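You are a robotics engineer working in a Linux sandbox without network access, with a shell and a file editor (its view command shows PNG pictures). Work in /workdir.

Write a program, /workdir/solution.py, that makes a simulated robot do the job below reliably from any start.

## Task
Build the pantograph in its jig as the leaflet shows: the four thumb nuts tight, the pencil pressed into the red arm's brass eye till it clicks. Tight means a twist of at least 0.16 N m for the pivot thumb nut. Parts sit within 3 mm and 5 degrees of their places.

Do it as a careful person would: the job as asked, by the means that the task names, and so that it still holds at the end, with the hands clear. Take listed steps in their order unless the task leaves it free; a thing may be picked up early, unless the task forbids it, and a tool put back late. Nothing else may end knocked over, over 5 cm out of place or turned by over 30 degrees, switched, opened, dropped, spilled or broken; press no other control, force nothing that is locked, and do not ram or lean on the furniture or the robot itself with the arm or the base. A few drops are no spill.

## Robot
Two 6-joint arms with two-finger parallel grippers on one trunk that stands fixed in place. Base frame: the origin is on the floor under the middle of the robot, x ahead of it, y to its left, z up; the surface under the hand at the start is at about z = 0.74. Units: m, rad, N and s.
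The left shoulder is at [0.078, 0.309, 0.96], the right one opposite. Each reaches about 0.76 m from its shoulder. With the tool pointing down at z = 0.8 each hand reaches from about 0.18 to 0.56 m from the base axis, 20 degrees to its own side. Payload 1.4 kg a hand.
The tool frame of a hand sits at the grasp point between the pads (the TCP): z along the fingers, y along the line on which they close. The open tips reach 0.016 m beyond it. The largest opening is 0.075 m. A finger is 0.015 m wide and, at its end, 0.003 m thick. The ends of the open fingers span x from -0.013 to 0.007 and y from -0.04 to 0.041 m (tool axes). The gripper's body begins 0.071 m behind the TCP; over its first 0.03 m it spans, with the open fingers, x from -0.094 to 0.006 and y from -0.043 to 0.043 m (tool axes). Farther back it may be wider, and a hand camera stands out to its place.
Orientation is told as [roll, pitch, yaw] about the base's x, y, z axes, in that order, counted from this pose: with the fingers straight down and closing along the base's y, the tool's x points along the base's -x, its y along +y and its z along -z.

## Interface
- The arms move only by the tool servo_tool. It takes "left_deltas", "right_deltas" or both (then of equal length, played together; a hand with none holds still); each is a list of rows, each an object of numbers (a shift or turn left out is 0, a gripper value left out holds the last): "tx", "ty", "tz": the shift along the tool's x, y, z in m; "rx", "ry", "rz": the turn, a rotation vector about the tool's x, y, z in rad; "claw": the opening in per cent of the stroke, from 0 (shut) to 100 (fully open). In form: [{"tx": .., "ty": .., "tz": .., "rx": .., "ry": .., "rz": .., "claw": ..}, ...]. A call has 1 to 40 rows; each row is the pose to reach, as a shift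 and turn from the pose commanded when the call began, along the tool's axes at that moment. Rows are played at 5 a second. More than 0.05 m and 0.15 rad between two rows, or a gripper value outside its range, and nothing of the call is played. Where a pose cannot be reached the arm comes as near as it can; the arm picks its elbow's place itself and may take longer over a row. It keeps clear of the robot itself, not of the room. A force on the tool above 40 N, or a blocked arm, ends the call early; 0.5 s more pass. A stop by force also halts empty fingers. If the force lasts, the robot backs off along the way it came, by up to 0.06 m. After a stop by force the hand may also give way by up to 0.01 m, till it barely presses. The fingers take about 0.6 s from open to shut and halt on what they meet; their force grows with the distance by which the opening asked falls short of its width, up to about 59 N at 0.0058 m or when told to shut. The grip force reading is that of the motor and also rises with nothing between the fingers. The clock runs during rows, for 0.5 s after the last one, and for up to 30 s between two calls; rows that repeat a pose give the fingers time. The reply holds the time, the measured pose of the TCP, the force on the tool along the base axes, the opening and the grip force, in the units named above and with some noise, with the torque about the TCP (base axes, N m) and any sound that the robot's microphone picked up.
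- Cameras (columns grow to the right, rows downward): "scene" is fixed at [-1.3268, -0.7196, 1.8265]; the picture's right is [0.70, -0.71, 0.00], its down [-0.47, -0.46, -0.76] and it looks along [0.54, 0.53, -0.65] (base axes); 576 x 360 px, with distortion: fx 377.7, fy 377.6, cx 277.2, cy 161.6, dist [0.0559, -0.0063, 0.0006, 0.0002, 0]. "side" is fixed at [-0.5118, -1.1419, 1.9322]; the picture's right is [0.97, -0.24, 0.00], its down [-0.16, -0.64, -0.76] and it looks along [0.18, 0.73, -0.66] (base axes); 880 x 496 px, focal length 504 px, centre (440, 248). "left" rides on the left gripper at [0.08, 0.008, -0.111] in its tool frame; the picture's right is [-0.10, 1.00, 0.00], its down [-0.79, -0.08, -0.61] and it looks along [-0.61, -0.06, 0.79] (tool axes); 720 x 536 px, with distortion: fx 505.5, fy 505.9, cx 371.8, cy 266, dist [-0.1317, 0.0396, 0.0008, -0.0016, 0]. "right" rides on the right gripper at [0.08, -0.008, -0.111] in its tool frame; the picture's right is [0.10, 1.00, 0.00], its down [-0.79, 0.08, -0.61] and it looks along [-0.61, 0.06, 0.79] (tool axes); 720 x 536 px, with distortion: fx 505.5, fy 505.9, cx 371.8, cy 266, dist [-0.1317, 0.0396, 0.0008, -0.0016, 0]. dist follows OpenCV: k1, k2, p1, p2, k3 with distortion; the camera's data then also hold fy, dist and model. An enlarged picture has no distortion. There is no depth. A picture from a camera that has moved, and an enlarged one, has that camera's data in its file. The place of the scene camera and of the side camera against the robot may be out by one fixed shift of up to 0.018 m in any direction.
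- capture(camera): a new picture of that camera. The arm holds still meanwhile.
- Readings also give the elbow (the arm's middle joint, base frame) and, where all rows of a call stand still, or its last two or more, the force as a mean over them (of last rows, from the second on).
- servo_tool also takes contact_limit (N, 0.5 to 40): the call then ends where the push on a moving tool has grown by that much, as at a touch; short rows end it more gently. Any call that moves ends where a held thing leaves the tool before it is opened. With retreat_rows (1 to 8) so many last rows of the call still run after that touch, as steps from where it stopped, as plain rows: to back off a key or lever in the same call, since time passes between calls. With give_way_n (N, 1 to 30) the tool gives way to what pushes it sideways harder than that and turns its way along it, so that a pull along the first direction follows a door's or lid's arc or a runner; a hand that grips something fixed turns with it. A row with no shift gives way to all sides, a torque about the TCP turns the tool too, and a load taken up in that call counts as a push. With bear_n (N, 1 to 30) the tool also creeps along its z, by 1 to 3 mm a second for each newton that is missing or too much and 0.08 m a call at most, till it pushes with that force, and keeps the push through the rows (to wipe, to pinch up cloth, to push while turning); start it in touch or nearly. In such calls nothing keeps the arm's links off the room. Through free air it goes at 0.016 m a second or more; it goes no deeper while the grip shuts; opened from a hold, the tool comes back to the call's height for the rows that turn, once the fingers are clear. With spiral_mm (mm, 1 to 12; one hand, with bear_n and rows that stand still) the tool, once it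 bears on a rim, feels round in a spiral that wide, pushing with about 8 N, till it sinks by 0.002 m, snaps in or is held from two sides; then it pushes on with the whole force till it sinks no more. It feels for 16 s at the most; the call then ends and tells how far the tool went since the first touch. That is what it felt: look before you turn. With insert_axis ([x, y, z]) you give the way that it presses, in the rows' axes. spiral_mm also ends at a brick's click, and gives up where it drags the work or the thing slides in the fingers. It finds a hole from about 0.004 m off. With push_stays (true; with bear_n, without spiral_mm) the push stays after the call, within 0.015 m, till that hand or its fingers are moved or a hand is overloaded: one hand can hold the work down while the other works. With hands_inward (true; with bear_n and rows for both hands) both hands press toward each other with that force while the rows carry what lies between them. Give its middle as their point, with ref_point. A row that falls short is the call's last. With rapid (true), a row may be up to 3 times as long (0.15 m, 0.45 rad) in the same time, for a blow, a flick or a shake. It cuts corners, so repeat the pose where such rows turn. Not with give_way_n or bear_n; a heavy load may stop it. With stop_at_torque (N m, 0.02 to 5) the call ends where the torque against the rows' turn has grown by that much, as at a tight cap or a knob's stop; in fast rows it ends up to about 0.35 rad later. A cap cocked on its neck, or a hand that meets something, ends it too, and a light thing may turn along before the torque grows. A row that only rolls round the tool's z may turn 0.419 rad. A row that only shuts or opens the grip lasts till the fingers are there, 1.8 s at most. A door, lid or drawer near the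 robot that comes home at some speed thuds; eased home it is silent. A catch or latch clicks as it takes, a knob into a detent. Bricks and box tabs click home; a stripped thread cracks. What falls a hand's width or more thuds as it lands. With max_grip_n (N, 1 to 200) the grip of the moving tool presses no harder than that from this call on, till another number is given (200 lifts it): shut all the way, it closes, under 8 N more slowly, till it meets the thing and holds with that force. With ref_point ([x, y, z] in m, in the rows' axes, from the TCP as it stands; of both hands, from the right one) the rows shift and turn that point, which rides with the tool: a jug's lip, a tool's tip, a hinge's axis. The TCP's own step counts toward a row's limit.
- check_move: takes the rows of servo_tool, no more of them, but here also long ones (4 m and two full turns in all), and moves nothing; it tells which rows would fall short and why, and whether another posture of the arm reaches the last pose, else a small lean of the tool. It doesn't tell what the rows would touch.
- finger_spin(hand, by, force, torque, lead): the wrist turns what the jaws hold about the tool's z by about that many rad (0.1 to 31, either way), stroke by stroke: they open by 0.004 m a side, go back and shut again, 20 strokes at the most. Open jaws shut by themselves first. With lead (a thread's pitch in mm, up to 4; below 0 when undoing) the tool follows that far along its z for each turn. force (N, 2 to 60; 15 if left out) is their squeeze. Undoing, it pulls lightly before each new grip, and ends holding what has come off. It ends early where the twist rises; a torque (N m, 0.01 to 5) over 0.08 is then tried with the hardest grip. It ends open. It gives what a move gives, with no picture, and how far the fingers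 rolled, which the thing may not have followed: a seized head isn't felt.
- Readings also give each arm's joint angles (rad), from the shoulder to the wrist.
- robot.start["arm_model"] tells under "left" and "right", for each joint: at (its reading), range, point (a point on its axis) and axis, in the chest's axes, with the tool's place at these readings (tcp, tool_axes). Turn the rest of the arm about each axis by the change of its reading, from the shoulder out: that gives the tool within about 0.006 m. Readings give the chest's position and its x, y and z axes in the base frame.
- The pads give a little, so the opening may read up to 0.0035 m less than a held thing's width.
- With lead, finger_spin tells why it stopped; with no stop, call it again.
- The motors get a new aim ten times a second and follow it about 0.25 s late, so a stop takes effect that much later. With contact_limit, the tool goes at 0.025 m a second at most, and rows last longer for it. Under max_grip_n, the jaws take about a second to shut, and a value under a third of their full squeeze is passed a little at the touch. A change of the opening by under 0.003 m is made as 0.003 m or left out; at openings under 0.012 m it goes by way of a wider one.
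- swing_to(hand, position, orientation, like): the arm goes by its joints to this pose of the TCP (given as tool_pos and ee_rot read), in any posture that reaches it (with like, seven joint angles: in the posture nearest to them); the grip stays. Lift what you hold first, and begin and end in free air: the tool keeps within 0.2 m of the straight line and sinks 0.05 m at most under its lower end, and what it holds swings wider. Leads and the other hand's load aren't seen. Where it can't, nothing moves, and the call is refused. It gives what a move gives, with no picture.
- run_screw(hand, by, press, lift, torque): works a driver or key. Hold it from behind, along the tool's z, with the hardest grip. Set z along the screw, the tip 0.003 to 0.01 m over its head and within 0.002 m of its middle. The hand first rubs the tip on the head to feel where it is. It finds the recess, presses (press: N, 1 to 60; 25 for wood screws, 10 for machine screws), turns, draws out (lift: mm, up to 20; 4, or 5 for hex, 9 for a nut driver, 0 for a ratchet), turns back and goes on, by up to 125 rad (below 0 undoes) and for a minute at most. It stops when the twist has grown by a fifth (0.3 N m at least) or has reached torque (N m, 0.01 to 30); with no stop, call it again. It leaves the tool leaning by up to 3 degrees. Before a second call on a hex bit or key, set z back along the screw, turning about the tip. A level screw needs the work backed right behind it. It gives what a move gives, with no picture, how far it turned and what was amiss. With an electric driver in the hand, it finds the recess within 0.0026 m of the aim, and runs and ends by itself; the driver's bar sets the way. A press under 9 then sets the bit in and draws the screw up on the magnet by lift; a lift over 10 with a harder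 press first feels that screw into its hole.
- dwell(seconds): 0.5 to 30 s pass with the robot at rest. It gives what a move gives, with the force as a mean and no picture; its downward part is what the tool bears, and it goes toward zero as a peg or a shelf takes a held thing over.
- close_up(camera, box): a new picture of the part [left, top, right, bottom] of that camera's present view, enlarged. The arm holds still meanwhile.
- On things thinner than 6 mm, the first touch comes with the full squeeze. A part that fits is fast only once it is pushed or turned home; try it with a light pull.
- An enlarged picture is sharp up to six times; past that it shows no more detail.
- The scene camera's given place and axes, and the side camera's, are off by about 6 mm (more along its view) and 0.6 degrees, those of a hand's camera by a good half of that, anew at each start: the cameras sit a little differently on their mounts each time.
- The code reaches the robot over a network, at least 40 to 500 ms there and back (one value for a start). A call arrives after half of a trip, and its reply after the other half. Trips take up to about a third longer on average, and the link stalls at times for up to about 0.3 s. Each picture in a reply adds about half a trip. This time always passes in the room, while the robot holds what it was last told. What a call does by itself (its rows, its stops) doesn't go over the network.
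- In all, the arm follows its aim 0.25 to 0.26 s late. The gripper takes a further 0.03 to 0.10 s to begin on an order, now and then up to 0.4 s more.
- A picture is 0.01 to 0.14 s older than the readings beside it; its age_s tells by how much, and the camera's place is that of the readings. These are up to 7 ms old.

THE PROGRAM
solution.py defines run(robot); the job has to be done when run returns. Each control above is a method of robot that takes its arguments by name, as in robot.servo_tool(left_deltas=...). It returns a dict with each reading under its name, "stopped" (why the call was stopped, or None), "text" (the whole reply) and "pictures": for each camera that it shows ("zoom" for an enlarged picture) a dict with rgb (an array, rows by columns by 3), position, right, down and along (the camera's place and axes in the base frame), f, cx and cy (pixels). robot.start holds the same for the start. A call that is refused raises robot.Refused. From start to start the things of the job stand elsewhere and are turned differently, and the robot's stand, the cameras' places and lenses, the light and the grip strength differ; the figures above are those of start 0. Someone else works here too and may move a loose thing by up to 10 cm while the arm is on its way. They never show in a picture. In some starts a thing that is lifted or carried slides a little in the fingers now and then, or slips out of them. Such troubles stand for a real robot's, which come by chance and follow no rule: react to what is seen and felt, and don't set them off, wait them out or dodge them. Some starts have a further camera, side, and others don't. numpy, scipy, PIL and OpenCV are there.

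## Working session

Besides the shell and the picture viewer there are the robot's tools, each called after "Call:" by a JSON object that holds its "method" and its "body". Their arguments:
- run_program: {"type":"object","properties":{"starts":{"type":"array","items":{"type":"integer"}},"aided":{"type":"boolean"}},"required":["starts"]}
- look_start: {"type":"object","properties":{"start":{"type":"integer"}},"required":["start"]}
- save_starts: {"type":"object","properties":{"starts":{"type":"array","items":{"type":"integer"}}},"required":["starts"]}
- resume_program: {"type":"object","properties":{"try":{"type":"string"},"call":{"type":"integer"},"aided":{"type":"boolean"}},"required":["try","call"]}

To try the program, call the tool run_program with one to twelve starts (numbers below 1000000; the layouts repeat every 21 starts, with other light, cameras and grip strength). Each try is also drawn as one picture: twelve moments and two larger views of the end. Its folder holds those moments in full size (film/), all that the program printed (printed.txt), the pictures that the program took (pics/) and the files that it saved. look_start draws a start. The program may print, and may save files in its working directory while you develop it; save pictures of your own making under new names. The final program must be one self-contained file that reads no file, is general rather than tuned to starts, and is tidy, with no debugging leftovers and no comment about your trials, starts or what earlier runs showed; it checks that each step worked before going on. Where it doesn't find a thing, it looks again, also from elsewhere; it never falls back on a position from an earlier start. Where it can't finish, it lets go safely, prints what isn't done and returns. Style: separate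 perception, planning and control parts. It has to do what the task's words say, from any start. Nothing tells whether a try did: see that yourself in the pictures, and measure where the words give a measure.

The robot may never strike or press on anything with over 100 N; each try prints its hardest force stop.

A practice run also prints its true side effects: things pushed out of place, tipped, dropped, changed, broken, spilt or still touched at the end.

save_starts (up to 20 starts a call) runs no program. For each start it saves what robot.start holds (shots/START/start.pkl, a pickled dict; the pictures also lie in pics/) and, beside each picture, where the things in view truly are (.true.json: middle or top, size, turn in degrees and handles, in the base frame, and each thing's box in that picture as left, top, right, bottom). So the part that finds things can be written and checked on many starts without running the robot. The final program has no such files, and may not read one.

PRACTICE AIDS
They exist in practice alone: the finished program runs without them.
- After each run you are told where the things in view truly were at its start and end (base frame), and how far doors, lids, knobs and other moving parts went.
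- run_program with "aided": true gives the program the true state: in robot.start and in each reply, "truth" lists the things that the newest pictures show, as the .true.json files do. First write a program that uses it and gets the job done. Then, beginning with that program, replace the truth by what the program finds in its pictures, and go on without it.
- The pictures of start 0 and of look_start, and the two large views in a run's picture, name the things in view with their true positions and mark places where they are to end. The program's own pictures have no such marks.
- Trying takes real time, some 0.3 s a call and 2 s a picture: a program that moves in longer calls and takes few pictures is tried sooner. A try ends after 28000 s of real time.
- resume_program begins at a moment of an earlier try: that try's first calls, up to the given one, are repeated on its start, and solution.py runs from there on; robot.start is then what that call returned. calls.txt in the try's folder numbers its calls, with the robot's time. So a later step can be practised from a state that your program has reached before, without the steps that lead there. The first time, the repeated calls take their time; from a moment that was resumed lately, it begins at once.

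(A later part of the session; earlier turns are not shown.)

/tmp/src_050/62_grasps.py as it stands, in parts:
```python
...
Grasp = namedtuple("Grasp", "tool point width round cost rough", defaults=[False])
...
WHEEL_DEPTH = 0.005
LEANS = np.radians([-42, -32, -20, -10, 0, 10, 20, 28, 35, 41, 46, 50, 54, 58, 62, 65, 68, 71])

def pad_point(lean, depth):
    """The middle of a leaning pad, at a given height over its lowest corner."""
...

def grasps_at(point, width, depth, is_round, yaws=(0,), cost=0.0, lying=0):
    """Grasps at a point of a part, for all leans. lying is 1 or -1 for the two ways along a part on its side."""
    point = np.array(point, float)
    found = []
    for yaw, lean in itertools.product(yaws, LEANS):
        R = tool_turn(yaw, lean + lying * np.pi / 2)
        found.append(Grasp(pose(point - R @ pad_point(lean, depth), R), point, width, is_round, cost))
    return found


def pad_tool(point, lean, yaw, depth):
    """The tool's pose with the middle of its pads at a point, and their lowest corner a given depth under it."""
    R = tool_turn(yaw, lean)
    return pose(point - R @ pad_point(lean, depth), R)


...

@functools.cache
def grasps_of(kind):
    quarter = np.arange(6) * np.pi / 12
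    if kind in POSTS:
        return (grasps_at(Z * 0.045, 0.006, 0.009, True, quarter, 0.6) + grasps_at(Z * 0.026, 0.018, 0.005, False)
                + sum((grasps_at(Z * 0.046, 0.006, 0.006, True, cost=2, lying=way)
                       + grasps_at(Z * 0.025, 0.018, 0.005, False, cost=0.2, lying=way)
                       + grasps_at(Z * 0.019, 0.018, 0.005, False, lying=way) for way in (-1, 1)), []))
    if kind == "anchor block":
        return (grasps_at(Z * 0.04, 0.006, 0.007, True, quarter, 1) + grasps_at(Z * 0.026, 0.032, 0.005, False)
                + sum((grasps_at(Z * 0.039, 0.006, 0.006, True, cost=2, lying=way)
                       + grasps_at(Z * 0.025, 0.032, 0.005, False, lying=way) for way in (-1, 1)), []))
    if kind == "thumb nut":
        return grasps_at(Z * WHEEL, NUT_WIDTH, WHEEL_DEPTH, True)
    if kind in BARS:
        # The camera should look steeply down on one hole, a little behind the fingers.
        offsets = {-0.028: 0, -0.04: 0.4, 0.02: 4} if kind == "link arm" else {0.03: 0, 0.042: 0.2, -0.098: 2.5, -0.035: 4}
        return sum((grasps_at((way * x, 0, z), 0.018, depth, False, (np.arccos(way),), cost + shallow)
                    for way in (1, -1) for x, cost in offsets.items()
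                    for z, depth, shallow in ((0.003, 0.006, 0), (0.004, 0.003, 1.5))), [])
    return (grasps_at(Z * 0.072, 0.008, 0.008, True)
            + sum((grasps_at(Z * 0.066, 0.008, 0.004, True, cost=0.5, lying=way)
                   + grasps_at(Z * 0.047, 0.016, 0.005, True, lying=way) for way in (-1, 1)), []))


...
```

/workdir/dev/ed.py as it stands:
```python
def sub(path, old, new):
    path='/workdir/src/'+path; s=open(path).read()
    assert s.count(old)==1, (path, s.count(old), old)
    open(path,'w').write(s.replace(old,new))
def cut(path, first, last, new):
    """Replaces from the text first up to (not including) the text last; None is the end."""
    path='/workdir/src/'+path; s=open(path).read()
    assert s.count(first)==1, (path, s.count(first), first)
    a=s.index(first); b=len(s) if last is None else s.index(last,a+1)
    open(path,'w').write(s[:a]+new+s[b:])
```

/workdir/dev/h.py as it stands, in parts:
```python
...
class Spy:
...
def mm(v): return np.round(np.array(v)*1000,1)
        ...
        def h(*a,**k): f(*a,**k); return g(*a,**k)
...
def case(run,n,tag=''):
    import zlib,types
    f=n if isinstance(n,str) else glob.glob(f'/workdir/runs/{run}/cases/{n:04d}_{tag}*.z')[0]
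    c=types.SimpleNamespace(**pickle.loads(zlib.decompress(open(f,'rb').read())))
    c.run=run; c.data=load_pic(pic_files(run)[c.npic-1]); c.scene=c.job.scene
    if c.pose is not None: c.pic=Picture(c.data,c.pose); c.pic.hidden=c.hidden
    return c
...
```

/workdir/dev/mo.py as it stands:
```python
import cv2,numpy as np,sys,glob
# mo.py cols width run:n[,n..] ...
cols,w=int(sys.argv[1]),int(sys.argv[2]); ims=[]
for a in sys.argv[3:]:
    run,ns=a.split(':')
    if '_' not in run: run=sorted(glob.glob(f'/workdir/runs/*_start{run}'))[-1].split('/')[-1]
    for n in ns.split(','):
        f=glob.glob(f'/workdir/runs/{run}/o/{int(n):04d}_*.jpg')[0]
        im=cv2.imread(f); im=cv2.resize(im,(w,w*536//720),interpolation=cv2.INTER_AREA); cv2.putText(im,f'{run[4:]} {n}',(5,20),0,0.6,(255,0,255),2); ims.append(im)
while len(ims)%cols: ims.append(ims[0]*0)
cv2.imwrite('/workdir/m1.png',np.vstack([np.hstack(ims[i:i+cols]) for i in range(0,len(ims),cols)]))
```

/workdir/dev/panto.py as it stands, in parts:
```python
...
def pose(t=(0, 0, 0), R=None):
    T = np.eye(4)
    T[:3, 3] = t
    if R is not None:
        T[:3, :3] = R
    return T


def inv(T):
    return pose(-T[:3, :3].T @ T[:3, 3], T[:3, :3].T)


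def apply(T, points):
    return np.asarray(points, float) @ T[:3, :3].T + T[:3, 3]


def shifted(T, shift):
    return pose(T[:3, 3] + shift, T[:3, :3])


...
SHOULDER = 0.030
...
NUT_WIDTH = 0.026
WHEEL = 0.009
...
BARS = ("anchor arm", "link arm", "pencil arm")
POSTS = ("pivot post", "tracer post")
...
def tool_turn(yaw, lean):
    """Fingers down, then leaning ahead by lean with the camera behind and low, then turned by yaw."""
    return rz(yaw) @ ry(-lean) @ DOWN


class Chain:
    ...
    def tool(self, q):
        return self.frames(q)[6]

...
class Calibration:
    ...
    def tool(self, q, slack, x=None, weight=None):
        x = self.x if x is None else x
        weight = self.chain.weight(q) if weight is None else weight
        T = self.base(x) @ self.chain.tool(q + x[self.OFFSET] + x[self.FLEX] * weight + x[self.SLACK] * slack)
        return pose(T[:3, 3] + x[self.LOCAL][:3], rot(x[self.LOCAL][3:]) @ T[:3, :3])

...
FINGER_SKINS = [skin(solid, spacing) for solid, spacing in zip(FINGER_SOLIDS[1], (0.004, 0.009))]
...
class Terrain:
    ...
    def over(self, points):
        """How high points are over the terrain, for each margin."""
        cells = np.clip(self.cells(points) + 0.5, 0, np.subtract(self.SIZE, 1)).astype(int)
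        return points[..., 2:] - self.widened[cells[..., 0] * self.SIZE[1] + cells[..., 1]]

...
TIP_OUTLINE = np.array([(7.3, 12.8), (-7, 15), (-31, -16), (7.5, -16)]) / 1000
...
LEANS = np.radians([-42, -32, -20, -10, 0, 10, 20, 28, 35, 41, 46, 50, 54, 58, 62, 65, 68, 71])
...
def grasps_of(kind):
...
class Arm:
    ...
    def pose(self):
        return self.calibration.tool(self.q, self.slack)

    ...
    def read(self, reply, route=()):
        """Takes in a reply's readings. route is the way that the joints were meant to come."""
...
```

```bash
cd /workdir && for r in 050_start71 050_start72 049_start56 049_start59; do grep -A7 -E "pick (tracer|pivot) post .* 0.006 .*lying" runs/$r/printed.txt | cut -c1-150; echo; done
```

```text
[183 363s]  pick tracer post 0.71 left final 6.0 0.006  [452  50 779] L32 y-148 -> [432 135 788] L58 y1 lying
[187 368s]   measure tracer post 0.59 74 [ 0.  -0.8 -0.7] [489.8  72.  767.9] yaw -17 tilt 91.1
[195 384s]   hold 0.95 52 [-3.8  0.1 10.5] [2.  8.7 1.2] 0.0035
[198 388s]   hold 0.89 53 [-3.8  0.2 10.1] [ 1.5 10.1  0.7] 0.0035
[205 402s]   work [ 13.5 -13.1  -1.1] tilt 1.9 [-0.3, -0.7, 8.8] 
[209 406s]   hold 0.9 71 [-4.5  1.4 10.6] [ 7.  10.6  3.6] 0.004
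[213 418s]   work [10.1 10.2 -8.1] tilt 0.5 [1.5, 0.7, 6.2] 
[216 422s]   seated tracer post 0.94 52 [ 0.   0.2 -0.1]

[228 381s]  pick tracer post 0.64 right final 5.7 0.006  [ 460 -191  780] L40 y-62 -> [348 -30 790] L48 y88 lying
[232 385s]   measure tracer post 0.89 70 [-0.4 -0.5 -0.1] [ 438.7 -150.8  768.1] yaw 70 tilt 92.0
[245 402s]   hold 0.83 64 [ 2.7  1.  10.2] [ 2.8 -2.6  2.3] 0.0043
[248 404s]   hold 0.86 64 [ 2.3  1.1 10.7] [ 3.1 -2.1  2.8] 0.0043
[253 414s]   work [-9.  -8.7 -9.6] tilt 0.3 [-1.0, -1.5, 6.0] 
[257 417s]   seated tracer post 0.88 56 [-0.   0.  -0.3]
[ck 257 call 257 t=417]
[257 417s] STEP yellow arm

[125 240s]  pick pivot post 0.77 left final 6.0 0.006  [385  -7 779] L42 y-149 -> [476 -11 790] L48 y-1 lying
[129 244s]   measure pivot post 0.92 80 [ 0.1  0.2 -0.1] [424.8  16.2 768.7] yaw 15 tilt 90.8
[137 258s]   hold 0.96 61 [0.6 0.4 9.9] [ 4.  -1.8  3.7] 0.0043
[140 260s]   hold 0.83 64 [ 0.6  0.5 10.5] [ 4.6 -2.5  4.3] 0.0043
[144 269s]   work [ 97.8 -77.6  -3. ] tilt 0.8 [-2.9, 1.8, 8.6] 
[148 272s]   hold 0.79 60 [ 0.3  0.4 10.7] [ 4.3 -1.9  3.7] 0.004
[152 281s]   work [ 121.4 -103.2   -3. ] tilt 1.6 [1.9, -1.6, 8.0] 
[156 284s]   hold 0.77 61 [ 0.4  0.8 10.7] [ 5.2 -2.   4.5] 0.004
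--
[209 370s]  pick tracer post 0.65 right final 3.6 0.006  [ 449 -201  772] L13 y21 -> [380  75 794] L50 y89 lying
[213 374s]   measure tracer post 0.49 85 [-0.5  0.3 -2.3] [ 408.4 -214.5  742. ] yaw 38 tilt 64.0
tracer: the tracer post is not where it was
[213 374s] REGROUP [('right', None, 0.0177)]
[ck 214 call 214 t=376]
[214 376s] STEP tracer
[216 379s]  pick tracer post 0.6 right RELAY 9.1 0.018  [ 423 -211  758] L9 y21 -> [399  -5 778] L10 y59 lying
[219 385s]   nofix
--
[237 414s]  pick tracer post 0.67 left final 5.8 0.006  [413  19 779] L33 y59 -> [370  80 788] L58 y-1 lying
[241 418s]   measure tracer post 0.74 85 [-0.3  0.3 -0.2] [390.  -18.6 769. ] yaw -63 tilt 91.1
[250 431s]   hold 0.91 58 [ 1.7 -1.   1.4] [-2.8 -0.9 -1.9] 0.0043
[253 433s]   hold 0.88 58 [ 1.8 -1.   1.4] [-2.9 -1.1 -2. ] 0.0043
[257 442s]   work [-9.3  8.9 -9.7] tilt 0.4 [-2.2, 0.9, 5.7] 
[260 445s]   seated tracer post 1.0 50 [-0.   0.3 -0.3]
                                                                                                                                                      

[152 290s]  pick pivot post 0.51 left final 5.6 0.006  [356 419 779] L41 y89 -> [427 236 790] L48 y-1 lying
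[156 294s]   measure pivot post 0.86 70 [-0.4 -0.5 -1.2] [354.5 373.2 767.1] yaw -172 tilt 90.2
[165 308s]   hold 0.96 61 [-1.5 -0.3  6.4] [-0.8  2.4 -0.7] 0.0042
[168 309s]   hold 0.98 60 [-1.5 -0.4  6. ] [-0.7  3.4 -0.5] 0.0042
[173 319s]   work [ 98.  -81.1  -9.3] tilt 0.1 [-2.8, 0.2, 6.9] 
[176 322s]   seated pivot post 0.99 55 [ 0.   0.5 -0. ]
[ck 176 call 176 t=322]
[176 322s] STEP anchor
--
[224 400s]  pick tracer post 0.53 left final 7.3 0.006  [430 492 780] L40 y119 -> [330 317 790] L48 y89 lying
[228 404s]   measure tracer post 0.85 70 [ 0.3  0.4 -1. ] [452.4 452.6 767.1] yaw 3 tilt 90.5
[237 416s]   hold 0.78 54 [ 0.4 -0.5  1.5] [-0.8  1.2 -0.9] 0.0044
[240 418s]   hold 0.93 53 [ 0.2 -0.4  1.4] [-0.5  1.9 -0.8] 0.0044
[245 428s]   work [ 9.4  8.1 -9.4] tilt 0.3 [0.2, 1.2, 6.9] 
[248 430s]   seated tracer post 0.99 54 [0.4 0.  0. ]
                                                                                                                                                      
```

```bash
cd /workdir && python dev/mo.py 3 640 050_start71:187,195 050_start72:232,245 049_start56:129,137
```

```text
(no output)
```

View /workdir/m1.png

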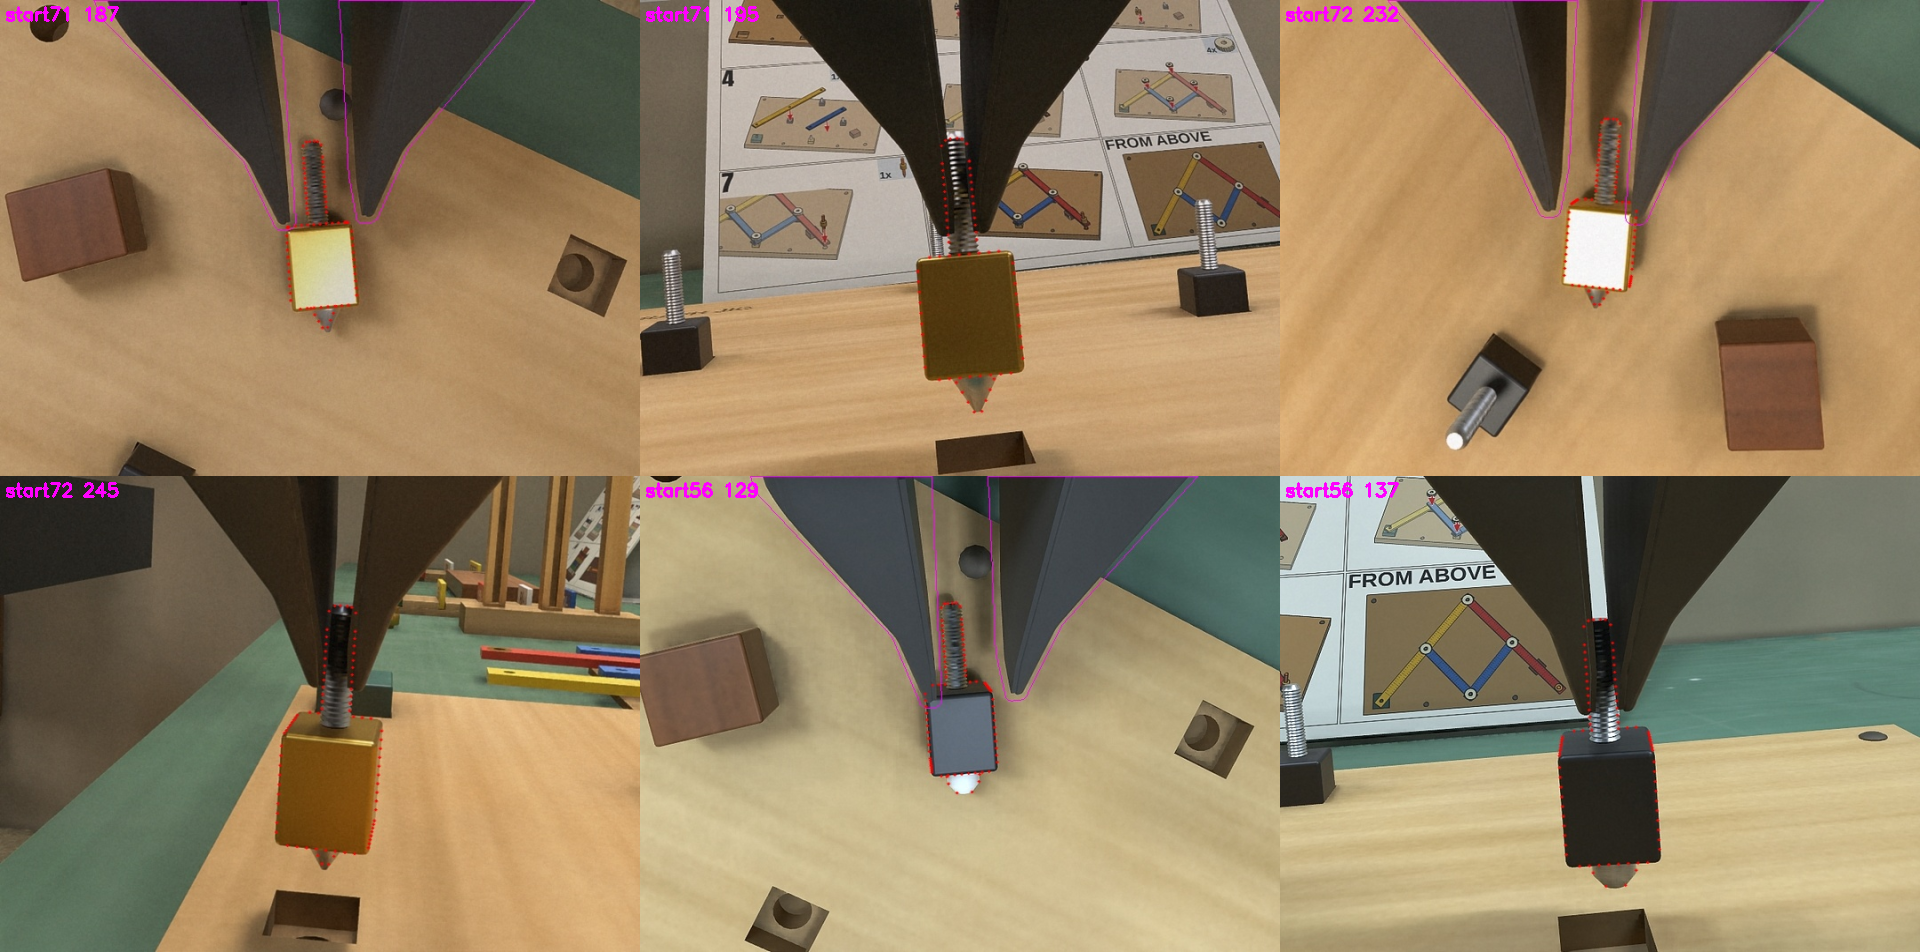

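```bash
cd /workdir && cat dev/lg2.py; python dev/lg2.py 050_start81 260 272; python dev/lg2.py 050_start76 563 570;  python dev/lg2.py 050_start76 653 659; grep -B3 -A1 "left the tool" runs/049_start60/printed.txt | cut -c1-150
```

```text
exec(open('/workdir/dev/h.py').read())
np.set_printoptions(precision=4,suppress=True,linewidth=200)
run,a,b=sys.argv[1],int(sys.argv[2]),int(sys.argv[3])
log=pickle.load(open(f'/workdir/runs/{run}/log.pkl','rb'))
for n,name,kw,r in log:
    if a<=n<=b and name in('servo_tool','swing_to'):
        side='right' if 'right_deltas' in kw or kw.get('hand')=='right' else 'left'
        rows=kw.get(side+'_deltas',[])
        print(n,name[:5],side[0],len(rows),rows and rows[-1].get('claw') and round(rows[-1]['claw']),np.round(np.array(r[side+'_tool_pos'])*1000,1),np.round(np.delete(r[side+'_joint angles'],2),2),r[side+'_contact_force'],r[side+'_opening'],extra(r)[:90])
261 servo l 1 None [399.1  -2.6 795.2] [ 0.99  0.85  1.56  0.68  2.07 -1.59] [-1.2, 0.8, 1.4] 0.018 
262 servo l 1 None [399.4  -2.4 796.4] [ 0.99  0.85  1.56  0.68  2.08 -1.6 ] [-1.0, 2.4, -1.0] 0.018 
263 servo l 3 None [401.7  -5.8 787.1] [ 1.    0.9   1.51  0.7   2.12 -1.58] [-2.4, 3.6, 2.7] 0.018 
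264 servo l 1 None [402.2  -5.8 787.8] [ 1.    0.9   1.51  0.7   2.12 -1.58] [-0.9, 0.2, 0.8] 0.018 
265 servo l 1 None [402.4  -5.9 787.7] [ 1.    0.9   1.51  0.69  2.12 -1.58] [-0.1, 0.4, 0.7] 0.018 
266 servo l 1 None [402.6  -6.2 787.5] [ 1.    0.9   1.51  0.69  2.11 -1.58] [-0.8, -0.1, 1.3] 0.018 
267 servo l 1 None [402.2  -7.1 787.2] [ 1.    0.9   1.51  0.69  2.11 -1.58] [-0.5, 0.6, 1.5] 0.018 
268 servo l 5 None [403.7  -4.4 785.3] [ 1.    0.92  1.51  0.69  2.13 -1.58] [-2.6, 2.2, 5.4] 0.018 
269 servo l 1 0.0 [403.2  -3.4 782.9] [ 1.    0.92  1.51  0.69  2.13 -1.58] [-1.6, 2.0, 3.4] 0.0033 
270 servo l 5 None [403.2  -3.9 809.2] [ 1.    0.86  1.48  0.78  2.11 -1.58] [-0.5, -0.5, -1.7] 0.0 stopped in row 3 (left hand): the held thing left the tool; the commanded pose is now the 
271 swing l 0 [] [402.5  -3.8 808.5] [ 1.    0.86  1.48  0.78  2.11 -1.58] [0.0, -0.5, 0.0] 0.0 
272 servo l 4 100 [402.9  -3.7 839.6] [ 1.    0.8   1.46  0.86  2.11 -1.58] [0.9, 0.0, -2.1] 0.0747 
563 servo l 1 None [349.4 287.3 780. ] [ 0.56  0.56  2.44  0.14  2.29 -1.5 ] [-2.3, 1.2, 5.7] 0.0174 
564 servo l 1 None [349.4 287.3 779.9] [ 0.56  0.56  2.44  0.14  2.29 -1.5 ] [-3.5, 0.8, 5.7] 0.0174 
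565 servo l 1 None [349.5 287.5 779.9] [ 0.56  0.56  2.44  0.14  2.29 -1.5 ] [-2.3, 0.7, 5.6] 0.0174 
566 servo l 5 None [348.6 288.2 778.9] [ 0.56  0.56  2.44  0.15  2.29 -1.5 ] [-4.2, -0.3, 16.4] 0.0178 
567 servo l 1 0.0 [352.6 285.4 778.9] [ 0.56  0.57  2.43  0.13  2.29 -1.5 ] [-1.8, -1.1, 12.2] 0.003 
568 servo l 5 None [351.7 284.8 804.5] [ 0.56  0.45  2.43  0.24  2.28 -1.5 ] [1.4, -0.8, -1.8] 0.0 stopped in row 3 (left hand): the held thing left the tool; the commanded pose is now the 
569 swing l 0 [] [351.3 284.9 804.3] [ 0.56  0.45  2.43  0.24  2.28 -1.5 ] [0.5, 0.0, 0.3] 0.0 
570 servo l 4 100 [352.1 284.8 834.6] [ 0.56  0.34  2.41  0.38  2.28 -1.5 ] [-0.3, 0.5, -2.6] 0.0747 
653 servo l 4 None [360.9 285.8 775.5] [ 0.45  0.71  2.01  0.66  2.13 -0.98] [-2.3, 1.1, 1.7] 0.0185 
654 servo l 5 None [357.5 286.6 770.4] [ 0.46  0.74  2.01  0.66  2.13 -0.98] [-0.1, -0.6, 3.2] 0.0181 
655 servo l 1 0.0 [357.  287.1 770.2] [ 0.46  0.74  2.01  0.66  2.13 -0.98] [-1.3, 0.7, 3.2] 0.0044 
656 servo l 5 None [358.2 286.5 813.1] [ 0.46  0.61  2.    0.79  2.13 -0.98] [-0.5, 0.9, -2.3] 0.0044 
657 servo l 19 None [330.8 252.3 832.9] [-0.04  0.28  2.15  0.84  0.97 -1.6 ] [0.2, 0.4, -0.8] 0.0 stopped in row 15 (left hand): the held thing left the tool; the commanded pose is now the
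658 swing l 0 [] [330.7 252.3 832.9] [-0.04  0.28  2.15  0.84  0.97 -1.6 ] [-0.6, 1.2, 0.0] 0.0 
659 servo l 4 100 [331.  252.6 862.8] [-0.04  0.22  2.09  0.96  0.97 -1.6 ] [0.5, -0.5, -2.0] 0.0751 
[217 490s]  pick tracer post 0.54 left final 5.5 0.006  [410 143 780] L31 y-86 -> [379  84 788] L58 y2 lying
[220 496s]   nofix
[221 496s]   measure tracer post 0.84 74 [ 0.7  0.1 -1.5] [408.  187.5 767. ] yaw 14 tilt 90.6
tracer: the left arm was stopped: stopped in row 5 (left hand): the held thing left the tool; the commanded pose is now the measured one
[227 506s] REGROUP [('left', 'tracer post', 0.0)]
```

```bash
cd /workdir && cat > /tmp/gs.py <<'EOF'
exec(open('/workdir/dev/h.py').read())
def outline(g):
    P=np.array([(x,0,z) for x,z in np.r_[TIP_OUTLINE[:3],[(-0.066,-0.05),(0.008,-0.071)]]])
    pts=np.vstack([np.linspace(a,b,60) for a,b in zip(P,np.roll(P,-1,0))])
    return apply(g.tool,pts)
for kind,top,half in(('pivot post',0.054,0.00885),('anchor block',0.046,0.016)):
  for k,g in enumerate(grasps_of(kind)):
    if g.width>0.007 or abs(g.tool[1,1])<0.999: continue
    p=outline(g)
    near=abs(p[:,0])<half+0.002
    zs=np.linspace(0.03,top,49); inside=apply(inv(g.tool),zs[:,None]*Z)[:,::2]
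    pl=ConvexHull(TIP_OUTLINE).equations; d=-(inside@pl[:,:2].T+pl[:,2]).max(1)
    print(kind[:5],g.cost,'lean',round(np.degrees(LEANS[k%len(LEANS)])),'upright lean',round(np.degrees(np.arctan2(-g.tool[2,0],-g.tool[2,2]))),'clear',mm(p[near,2].min()-0.03),'covered',(d>0.001).sum()/2,'deepest',mm(d.max()))
EOF
python /tmp/gs.py
```

```text
pivot 0.6 lean -42 upright lean -42 clear 6.9 covered 15.5 deepest 9.9
pivot 0.6 lean -32 upright lean -32 clear 6.7 covered 15.5 deepest 9.8
pivot 0.6 lean -20 upright lean -20 clear 6.2 covered 16.5 deepest 10.5
pivot 0.6 lean -10 upright lean -10 clear 6.0 covered 16.5 deepest 10.6
pivot 0.6 lean 0 upright lean 0 clear 6.0 covered 16.5 deepest 10.7
pivot 0.6 lean 10 upright lean 10 clear 6.0 covered 17.0 deepest 11.8
pivot 0.6 lean 20 upright lean 20 clear 6.0 covered 16.0 deepest 12.0
pivot 0.6 lean 28 upright lean 28 clear 6.0 covered 15.5 deepest 11.0
pivot 0.6 lean 35 upright lean 35 clear 6.0 covered 15.5 deepest 10.2
pivot 0.6 lean 41 upright lean 41 clear 6.0 covered 15.5 deepest 9.8
pivot 0.6 lean 46 upright lean 46 clear 6.0 covered 16.0 deepest 9.7
pivot 0.6 lean 50 upright lean 50 clear 6.0 covered 16.5 deepest 10.1
pivot 0.6 lean 54 upright lean 54 clear 6.0 covered 15.5 deepest 10.3
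pivot 0.6 lean 58 upright lean 58 clear 6.0 covered 15.0 deepest 10.7
pivot 0.6 lean 62 upright lean 62 clear 6.1 covered 14.5 deepest 10.7
pivot 0.6 lean 65 upright lean 65 clear 6.2 covered 14.5 deepest 10.5
pivot 0.6 lean 68 upright lean 68 clear 6.3 covered 14.5 deepest 10.5
pivot 0.6 lean 71 upright lean 71 clear 6.4 covered 15.0 deepest 10.4
pivot 2 lean -42 upright lean -132 clear -66.1 covered 24.5 deepest 5.4
pivot 2 lean -32 upright lean -122 clear -31.6 covered 17.5 deepest 5.1
pivot 2 lean -20 upright lean -110 clear -11.1 covered 16.5 deepest 5.2
pivot 2 lean -10 upright lean -100 clear -5.6 covered 17.0 deepest 5.2
pivot 2 lean 0 upright lean -90 clear -1.9 covered 16.5 deepest 5.5
pivot 2 lean 10 upright lean -80 clear 1.0 covered 16.5 deepest 5.9
pivot 2 lean 20 upright lean -70 clear 3.8 covered 15.5 deepest 5.2
pivot 2 lean 28 upright lean -62 clear 5.6 covered 15.0 deepest 4.9
pivot 2 lean 35 upright lean -55 clear 6.5 covered 12.5 deepest 4.7
pivot 2 lean 41 upright lean -49 clear 5.9 covered 12.0 deepest 4.5
pivot 2 lean 46 upright lean -44 clear 5.3 covered 11.0 deepest 4.5
pivot 2 lean 50 upright lean -40 clear 4.9 covered 11.0 deepest 4.5
pivot 2 lean 54 upright lean -36 clear 4.6 covered 11.0 deepest 4.5
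pivot 2 lean 58 upright lean -32 clear 4.3 covered 12.0 deepest 4.5
pivot 2 lean 62 upright lean -28 clear 3.8 covered 12.5 deepest 4.6
pivot 2 lean 65 upright lean -25 clear 3.4 covered 13.5 deepest 4.6
pivot 2 lean 68 upright lean -22 clear 2.8 covered 15.0 deepest 4.7
pivot 2 lean 71 upright lean -19 clear 2.5 covered 16.5 deepest 4.8
pivot 2 lean -42 upright lean 48 clear 1.6 covered 17.0 deepest 5.4
pivot 2 lean -32 upright lean 58 clear 1.3 covered 17.5 deepest 5.1
pivot 2 lean -20 upright lean 70 clear 4.0 covered 16.5 deepest 5.2
pivot 2 lean -10 upright lean 80 clear 5.7 covered 17.5 deepest 5.2
pivot 2 lean 0 upright lean 90 clear 6.4 covered 16.5 deepest 5.5
pivot 2 lean 10 upright lean 100 clear 4.7 covered 16.5 deepest 5.9
pivot 2 lean 20 upright lean 110 clear 3.5 covered 15.5 deepest 5.2
pivot 2 lean 28 upright lean 118 clear 1.9 covered 15.0 deepest 4.9
pivot 2 lean 35 upright lean 125 clear 0.5 covered 12.5 deepest 4.7
pivot 2 lean 41 upright lean 131 clear -0.2 covered 12.0 deepest 4.5
pivot 2 lean 46 upright lean 136 clear -2.3 covered 11.0 deepest 4.5
pivot 2 lean 50 upright lean 140 clear -3.5 covered 11.0 deepest 4.5
pivot 2 lean 54 upright lean 144 clear -5.9 covered 11.0 deepest 4.5
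pivot 2 lean 58 upright lean 148 clear -8.3 covered 12.0 deepest 4.5
pivot 2 lean 62 upright lean 152 clear -12.0 covered 12.5 deepest 4.6
pivot 2 lean 65 upright lean 155 clear -15.6 covered 13.5 deepest 4.6
pivot 2 lean 68 upright lean 158 clear -20.5 covered 15.0 deepest 4.7
pivot 2 lean 71 upright lean 161 clear -27.1 covered 16.0 deepest 4.8
ancho 1 lean -42 upright lean -42 clear 3.4 covered 16.5 deepest 10.2
ancho 1 lean -32 upright lean -32 clear 3.2 covered 16.0 deepest 10.4
ancho 1 lean -20 upright lean -20 clear 3.0 covered 17.5 deepest 9.6
ancho 1 lean -10 upright lean -10 clear 3.0 covered 16.5 deepest 9.6
ancho 1 lean 0 upright lean 0 clear 3.0 covered 17.0 deepest 9.9
ancho 1 lean 10 upright lean 10 clear 3.0 covered 18.0 deepest 10.6
ancho 1 lean 20 upright lean 20 clear 3.0 covered 16.5 deepest 10.5
ancho 1 lean 28 upright lean 28 clear 3.0 covered 15.5 deepest 9.8
ancho 1 lean 35 upright lean 35 clear 3.0 covered 15.0 deepest 9.3
ancho 1 lean 41 upright lean 41 clear 3.0 covered 15.5 deepest 9.5
ancho 1 lean 46 upright lean 46 clear 3.0 covered 17.0 deepest 9.8
ancho 1 lean 50 upright lean 50 clear 3.0 covered 17.5 deepest 9.9
ancho 1 lean 54 upright lean 54 clear 3.0 covered 16.5 deepest 9.7
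ancho 1 lean 58 upright lean 58 clear 3.0 covered 15.5 deepest 9.7
ancho 1 lean 62 upright lean 62 clear 3.0 covered 15.0 deepest 9.6
ancho 1 lean 65 upright lean 65 clear 3.0 covered 14.5 deepest 9.6
ancho 1 lean 68 upright lean 68 clear 3.0 covered 14.5 deepest 9.8
ancho 1 lean 71 upright lean 71 clear 3.1 covered 15.0 deepest 10.2
ancho 2 lean -42 upright lean -132 clear -73.1 covered 24.5 deepest 5.4
ancho 2 lean -32 upright lean -122 clear -71.7 covered 24.5 deepest 5.2
ancho 2 lean -20 upright lean -110 clear -31.7 covered 23.5 deepest 5.1
ancho 2 lean -10 upright lean -100 clear -20.5 covered 23.5 deepest 5.2
ancho 2 lean 0 upright lean -90 clear -14.1 covered 23.0 deepest 5.5
ancho 2 lean 10 upright lean -80 clear -9.7 covered 23.0 deepest 5.9
ancho 2 lean 20 upright lean -70 clear -5.4 covered 22.5 deepest 5.2
ancho 2 lean 28 upright lean -62 clear -2.6 covered 22.0 deepest 4.9
ancho 2 lean 35 upright lean -55 clear -0.9 covered 19.0 deepest 4.7
ancho 2 lean 41 upright lean -49 clear -1.1 covered 17.5 deepest 4.5
ancho 2 lean 46 upright lean -44 clear -1.7 covered 16.5 deepest 4.5
ancho 2 lean 50 upright lean -40 clear -2.1 covered 16.5 deepest 4.5
ancho 2 lean 54 upright lean -36 clear -2.4 covered 17.0 deepest 4.6
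ancho 2 lean 58 upright lean -32 clear -2.7 covered 17.5 deepest 4.6
ancho 2 lean 62 upright lean -28 clear -3.2 covered 19.0 deepest 4.6
ancho 2 lean 65 upright lean -25 clear -3.6 covered 20.5 deepest 4.7
ancho 2 lean 68 upright lean -22 clear -4.2 covered 22.0 deepest 4.8
ancho 2 lean 71 upright lean -19 clear -4.5 covered 24.0 deepest 4.9
ancho 2 lean -42 upright lean 48 clear -5.4 covered 24.0 deepest 5.4
ancho 2 lean -32 upright lean 58 clear -5.7 covered 24.5 deepest 5.2
ancho 2 lean -20 upright lean 70 clear -3.0 covered 23.0 deepest 5.1
ancho 2 lean -10 upright lean 80 clear -1.3 covered 24.5 deepest 5.2
ancho 2 lean 0 upright lean 90 clear -0.6 covered 23.5 deepest 5.5
ancho 2 lean 10 upright lean 100 clear -3.6 covered 23.0 deepest 5.9
ancho 2 lean 20 upright lean 110 clear -6.4 covered 22.0 deepest 5.2
ancho 2 lean 28 upright lean 118 clear -9.2 covered 22.0 deepest 4.9
ancho 2 lean 35 upright lean 125 clear -11.4 covered 19.0 deepest 4.7
ancho 2 lean 41 upright lean 131 clear -13.8 covered 17.5 deepest 4.5
ancho 2 lean 46 upright lean 136 clear -16.5 covered 16.5 deepest 4.5
ancho 2 lean 50 upright lean 140 clear -19.3 covered 16.5 deepest 4.5
ancho 2 lean 54 upright lean 144 clear -23.3 covered 17.0 deepest 4.6
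ancho 2 lean 58 upright lean 148 clear -27.5 covered 17.5 deepest 4.6
ancho 2 lean 62 upright lean 152 clear -32.8 covered 19.0 deepest 4.6
ancho 2 lean 65 upright lean 155 clear -38.1 covered 20.0 deepest 4.7
ancho 2 lean 68 upright lean 158 clear -46.0 covered 20.5 deepest 4.8
ancho 2 lean 71 upright lean 161 clear -55.6 covered 22.5 deepest 4.9
```

```bash
cd /workdir && python - <<'EOF'
import sys; sys.path.insert(0,'/workdir/dev')
from ed import *
cut('62_grasps.py','@functools.cache\ndef grasps_of','    if kind in BARS:','''def clear_of_block(grasps):
    """Grasps on a lying post's stud, slid along it till the fingers are well clear of the block, unless that is too far."""
    for grasp in grasps:
        x, _, z = apply(grasp.tool, FINGER_SKINS[0]).T
        slide = max(SHOULDER + 0.006 - z[abs(x) < 0.012].min(), 0)
        if slide < 0.0055:
            yield grasp._replace(tool=shifted(grasp.tool, Z * slide))


@functools.cache
def grasps_of(kind):
    quarter = np.arange(6) * np.pi / 12
    if kind in POSTS:
        return [*grasps_at(Z * 0.045, 0.006, 0.009, True, quarter, 0.6), *grasps_at(Z * 0.026, 0.018, 0.005, False),
                *clear_of_block(grasps_at(Z * 0.046, 0.006, 0.006, True, cost=2, tips=LYING)),
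                *grasps_at(Z * 0.025, 0.018, 0.005, False, cost=0.2, tips=LYING),
                *grasps_at(Z * 0.019, 0.018, 0.005, False, tips=LYING)]
    if kind == "anchor block":
        return [*grasps_at(Z * 0.04, 0.006, 0.007, True, quarter, 1), *grasps_at(Z * 0.026, 0.032, 0.005, False),
                *grasps_at(Z * 0.025, 0.032, 0.005, False, tips=LYING), *grasps_at(Z * 0.017, 0.032, 0.005, False, tips=LYING)]
    if kind == "thumb nut":
        return [*grasps_at(Z * WHEEL, NUT_WIDTH, WHEEL_DEPTH, True),
                *grasps_at(Z * WHEEL, NUT_WIDTH, WHEEL_DEPTH, True, cost=6, tips=LYING),
                *grasps_at(Z * (WHEEL - 0.001), NUT_WIDTH, 0.004, True, cost=6, tips=[np.pi])]
''')
cut('62_grasps.py','    return (grasps_at(Z * 0.072','@functools.cache\ndef symmetries_of','''    return [*grasps_at(Z * 0.072, 0.008, 0.008, True), *grasps_at(Z * 0.066, 0.008, 0.004, True, cost=0.5, tips=LYING),
            *grasps_at(Z * 0.047, 0.016, 0.005, True, tips=LYING)]


''')
cut('62_grasps.py','def grasps_at(','def pad_tool(','''def grasps_at(point, width, depth, is_round, yaws=(0,), cost=0.0, tips=(0,)):
    """Grasps at a point of a part, for all leans and for each angle by which the part may have tipped over."""
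    point = np.array(point, float)
    found = []
    for tip, yaw, lean in itertools.product(tips, yaws, LEANS):
        R = tool_turn(yaw, lean + tip)
        found.append(Grasp(pose(point - R @ pad_point(lean, depth), R), point, width, is_round, cost))
    return found


''')
sub('62_grasps.py','LEANS = np.radians','LYING = (-np.pi / 2, np.pi / 2)\nLEANS = np.radians')
EOF
python dev/build.py; python /tmp/gs.py | grep "^pivot 2"; ls runs/050_start81/cases | tail -22
```

```text
pivot 2 lean -42 upright lean -80 clear 6.5 covered 11.0 deepest 5.9
pivot 2 lean -32 upright lean -70 clear 6.2 covered 13.5 deepest 5.2
pivot 2 lean -20 upright lean -62 clear 5.8 covered 15.0 deepest 4.8
pivot 2 lean -10 upright lean -55 clear 6.5 covered 12.5 deepest 4.7
pivot 2 lean 0 upright lean -49 clear 6.0 covered 11.5 deepest 4.5
pivot 2 lean 10 upright lean -44 clear 6.0 covered 11.0 deepest 4.5
pivot 2 lean 20 upright lean -40 clear 6.0 covered 11.0 deepest 4.5
pivot 2 lean 28 upright lean -36 clear 6.0 covered 11.0 deepest 4.4
pivot 2 lean 35 upright lean -32 clear 6.0 covered 11.5 deepest 4.6
pivot 2 lean 41 upright lean -28 clear 6.0 covered 12.5 deepest 4.7
pivot 2 lean 46 upright lean -25 clear 6.0 covered 13.0 deepest 4.6
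pivot 2 lean 50 upright lean -22 clear 6.0 covered 13.5 deepest 4.8
pivot 2 lean 54 upright lean -19 clear 6.0 covered 13.5 deepest 4.8
pivot 2 lean 58 upright lean 48 clear 6.0 covered 12.5 deepest 5.4
pivot 2 lean 62 upright lean 58 clear 6.0 covered 12.5 deepest 5.2
pivot 2 lean 65 upright lean 70 clear 6.0 covered 14.5 deepest 5.2
pivot 2 lean 68 upright lean 80 clear 6.0 covered 17.0 deepest 5.2
pivot 2 lean 71 upright lean 90 clear 6.4 covered 16.5 deepest 5.5
pivot 2 lean -42 upright lean 100 clear 6.1 covered 15.0 deepest 5.9
pivot 2 lean -32 upright lean 110 clear 6.2 covered 13.0 deepest 5.2
pivot 2 lean -20 upright lean 118 clear 5.6 covered 12.0 deepest 4.8
pivot 2 lean -10 upright lean 125 clear 4.7 covered 11.0 deepest 4.6
0890_search.z
0892_search.z
0894_search.z
0896_search.z
0898_search.z
0902_search.z
0904_search.z
0906_search.z
0910_search.z
0912_search.z
0914_search.z
0916_search.z
0918_search.z
0922_search.z
0928_measure.z
0951_search.z
0954_measure.z
0964_search.z
0966_search.z
0969_measure.z
0976_search.z
0979_measure.z
```

```bash
cd /workdir && cat > /tmp/un.py <<'EOF'
exec(open('/workdir/dev/h.py').read())
ims=[]
for n,t in((922,'search'),(928,'measure'),(951,'search'),(964,'search'),(966,'search'),(976,'search')):
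    c=case('050_start81',n,t); ims.append(c.pic.rgb[::-1,::-1,::-1])
cv2.imwrite('/workdir/m1.png',np.vstack([np.hstack(ims[:3]),np.hstack(ims[3:])]))
EOF
python /tmp/un.py
```

```text
Traceback (most recent call last):
  File "/tmp/un.py", line 5, in <module>
    cv2.imwrite('/workdir/m1.png',np.vstack([np.hstack(ims[:3]),np.hstack(ims[3:])]))
                                             ~~~~~~~~~^^^^^^^^^
ValueError: all the input array dimensions except for the concatenation axis must match exactly, but along dimension 0, the array at index 0 has size 536 and the array at index 1 has size 540
```

View /workdir/m1.png

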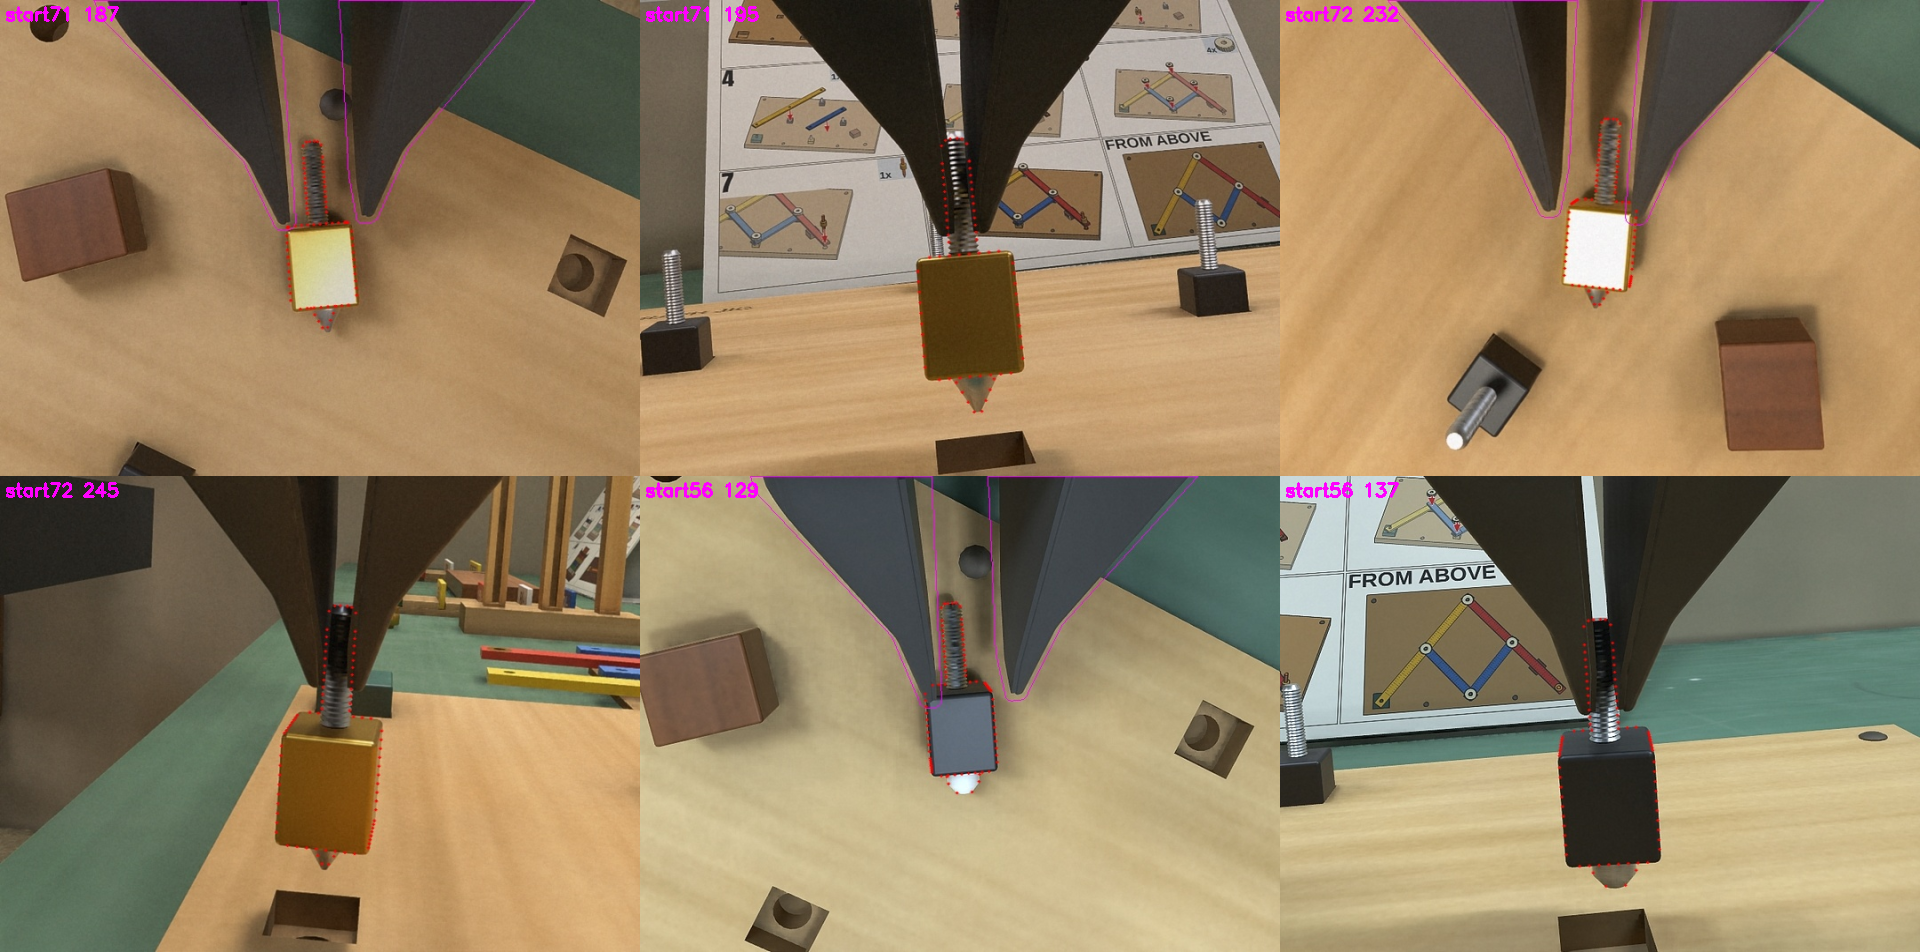

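```bash
cd /workdir && sed -i 's/ims.append(c.pic.rgb\[::-1,::-1,::-1\])/ims.append(cv2.resize(c.pic.rgb[::-1,::-1,::-1],(640,476)))/' /tmp/un.py && python /tmp/un.py
```

```text
(no output)
```

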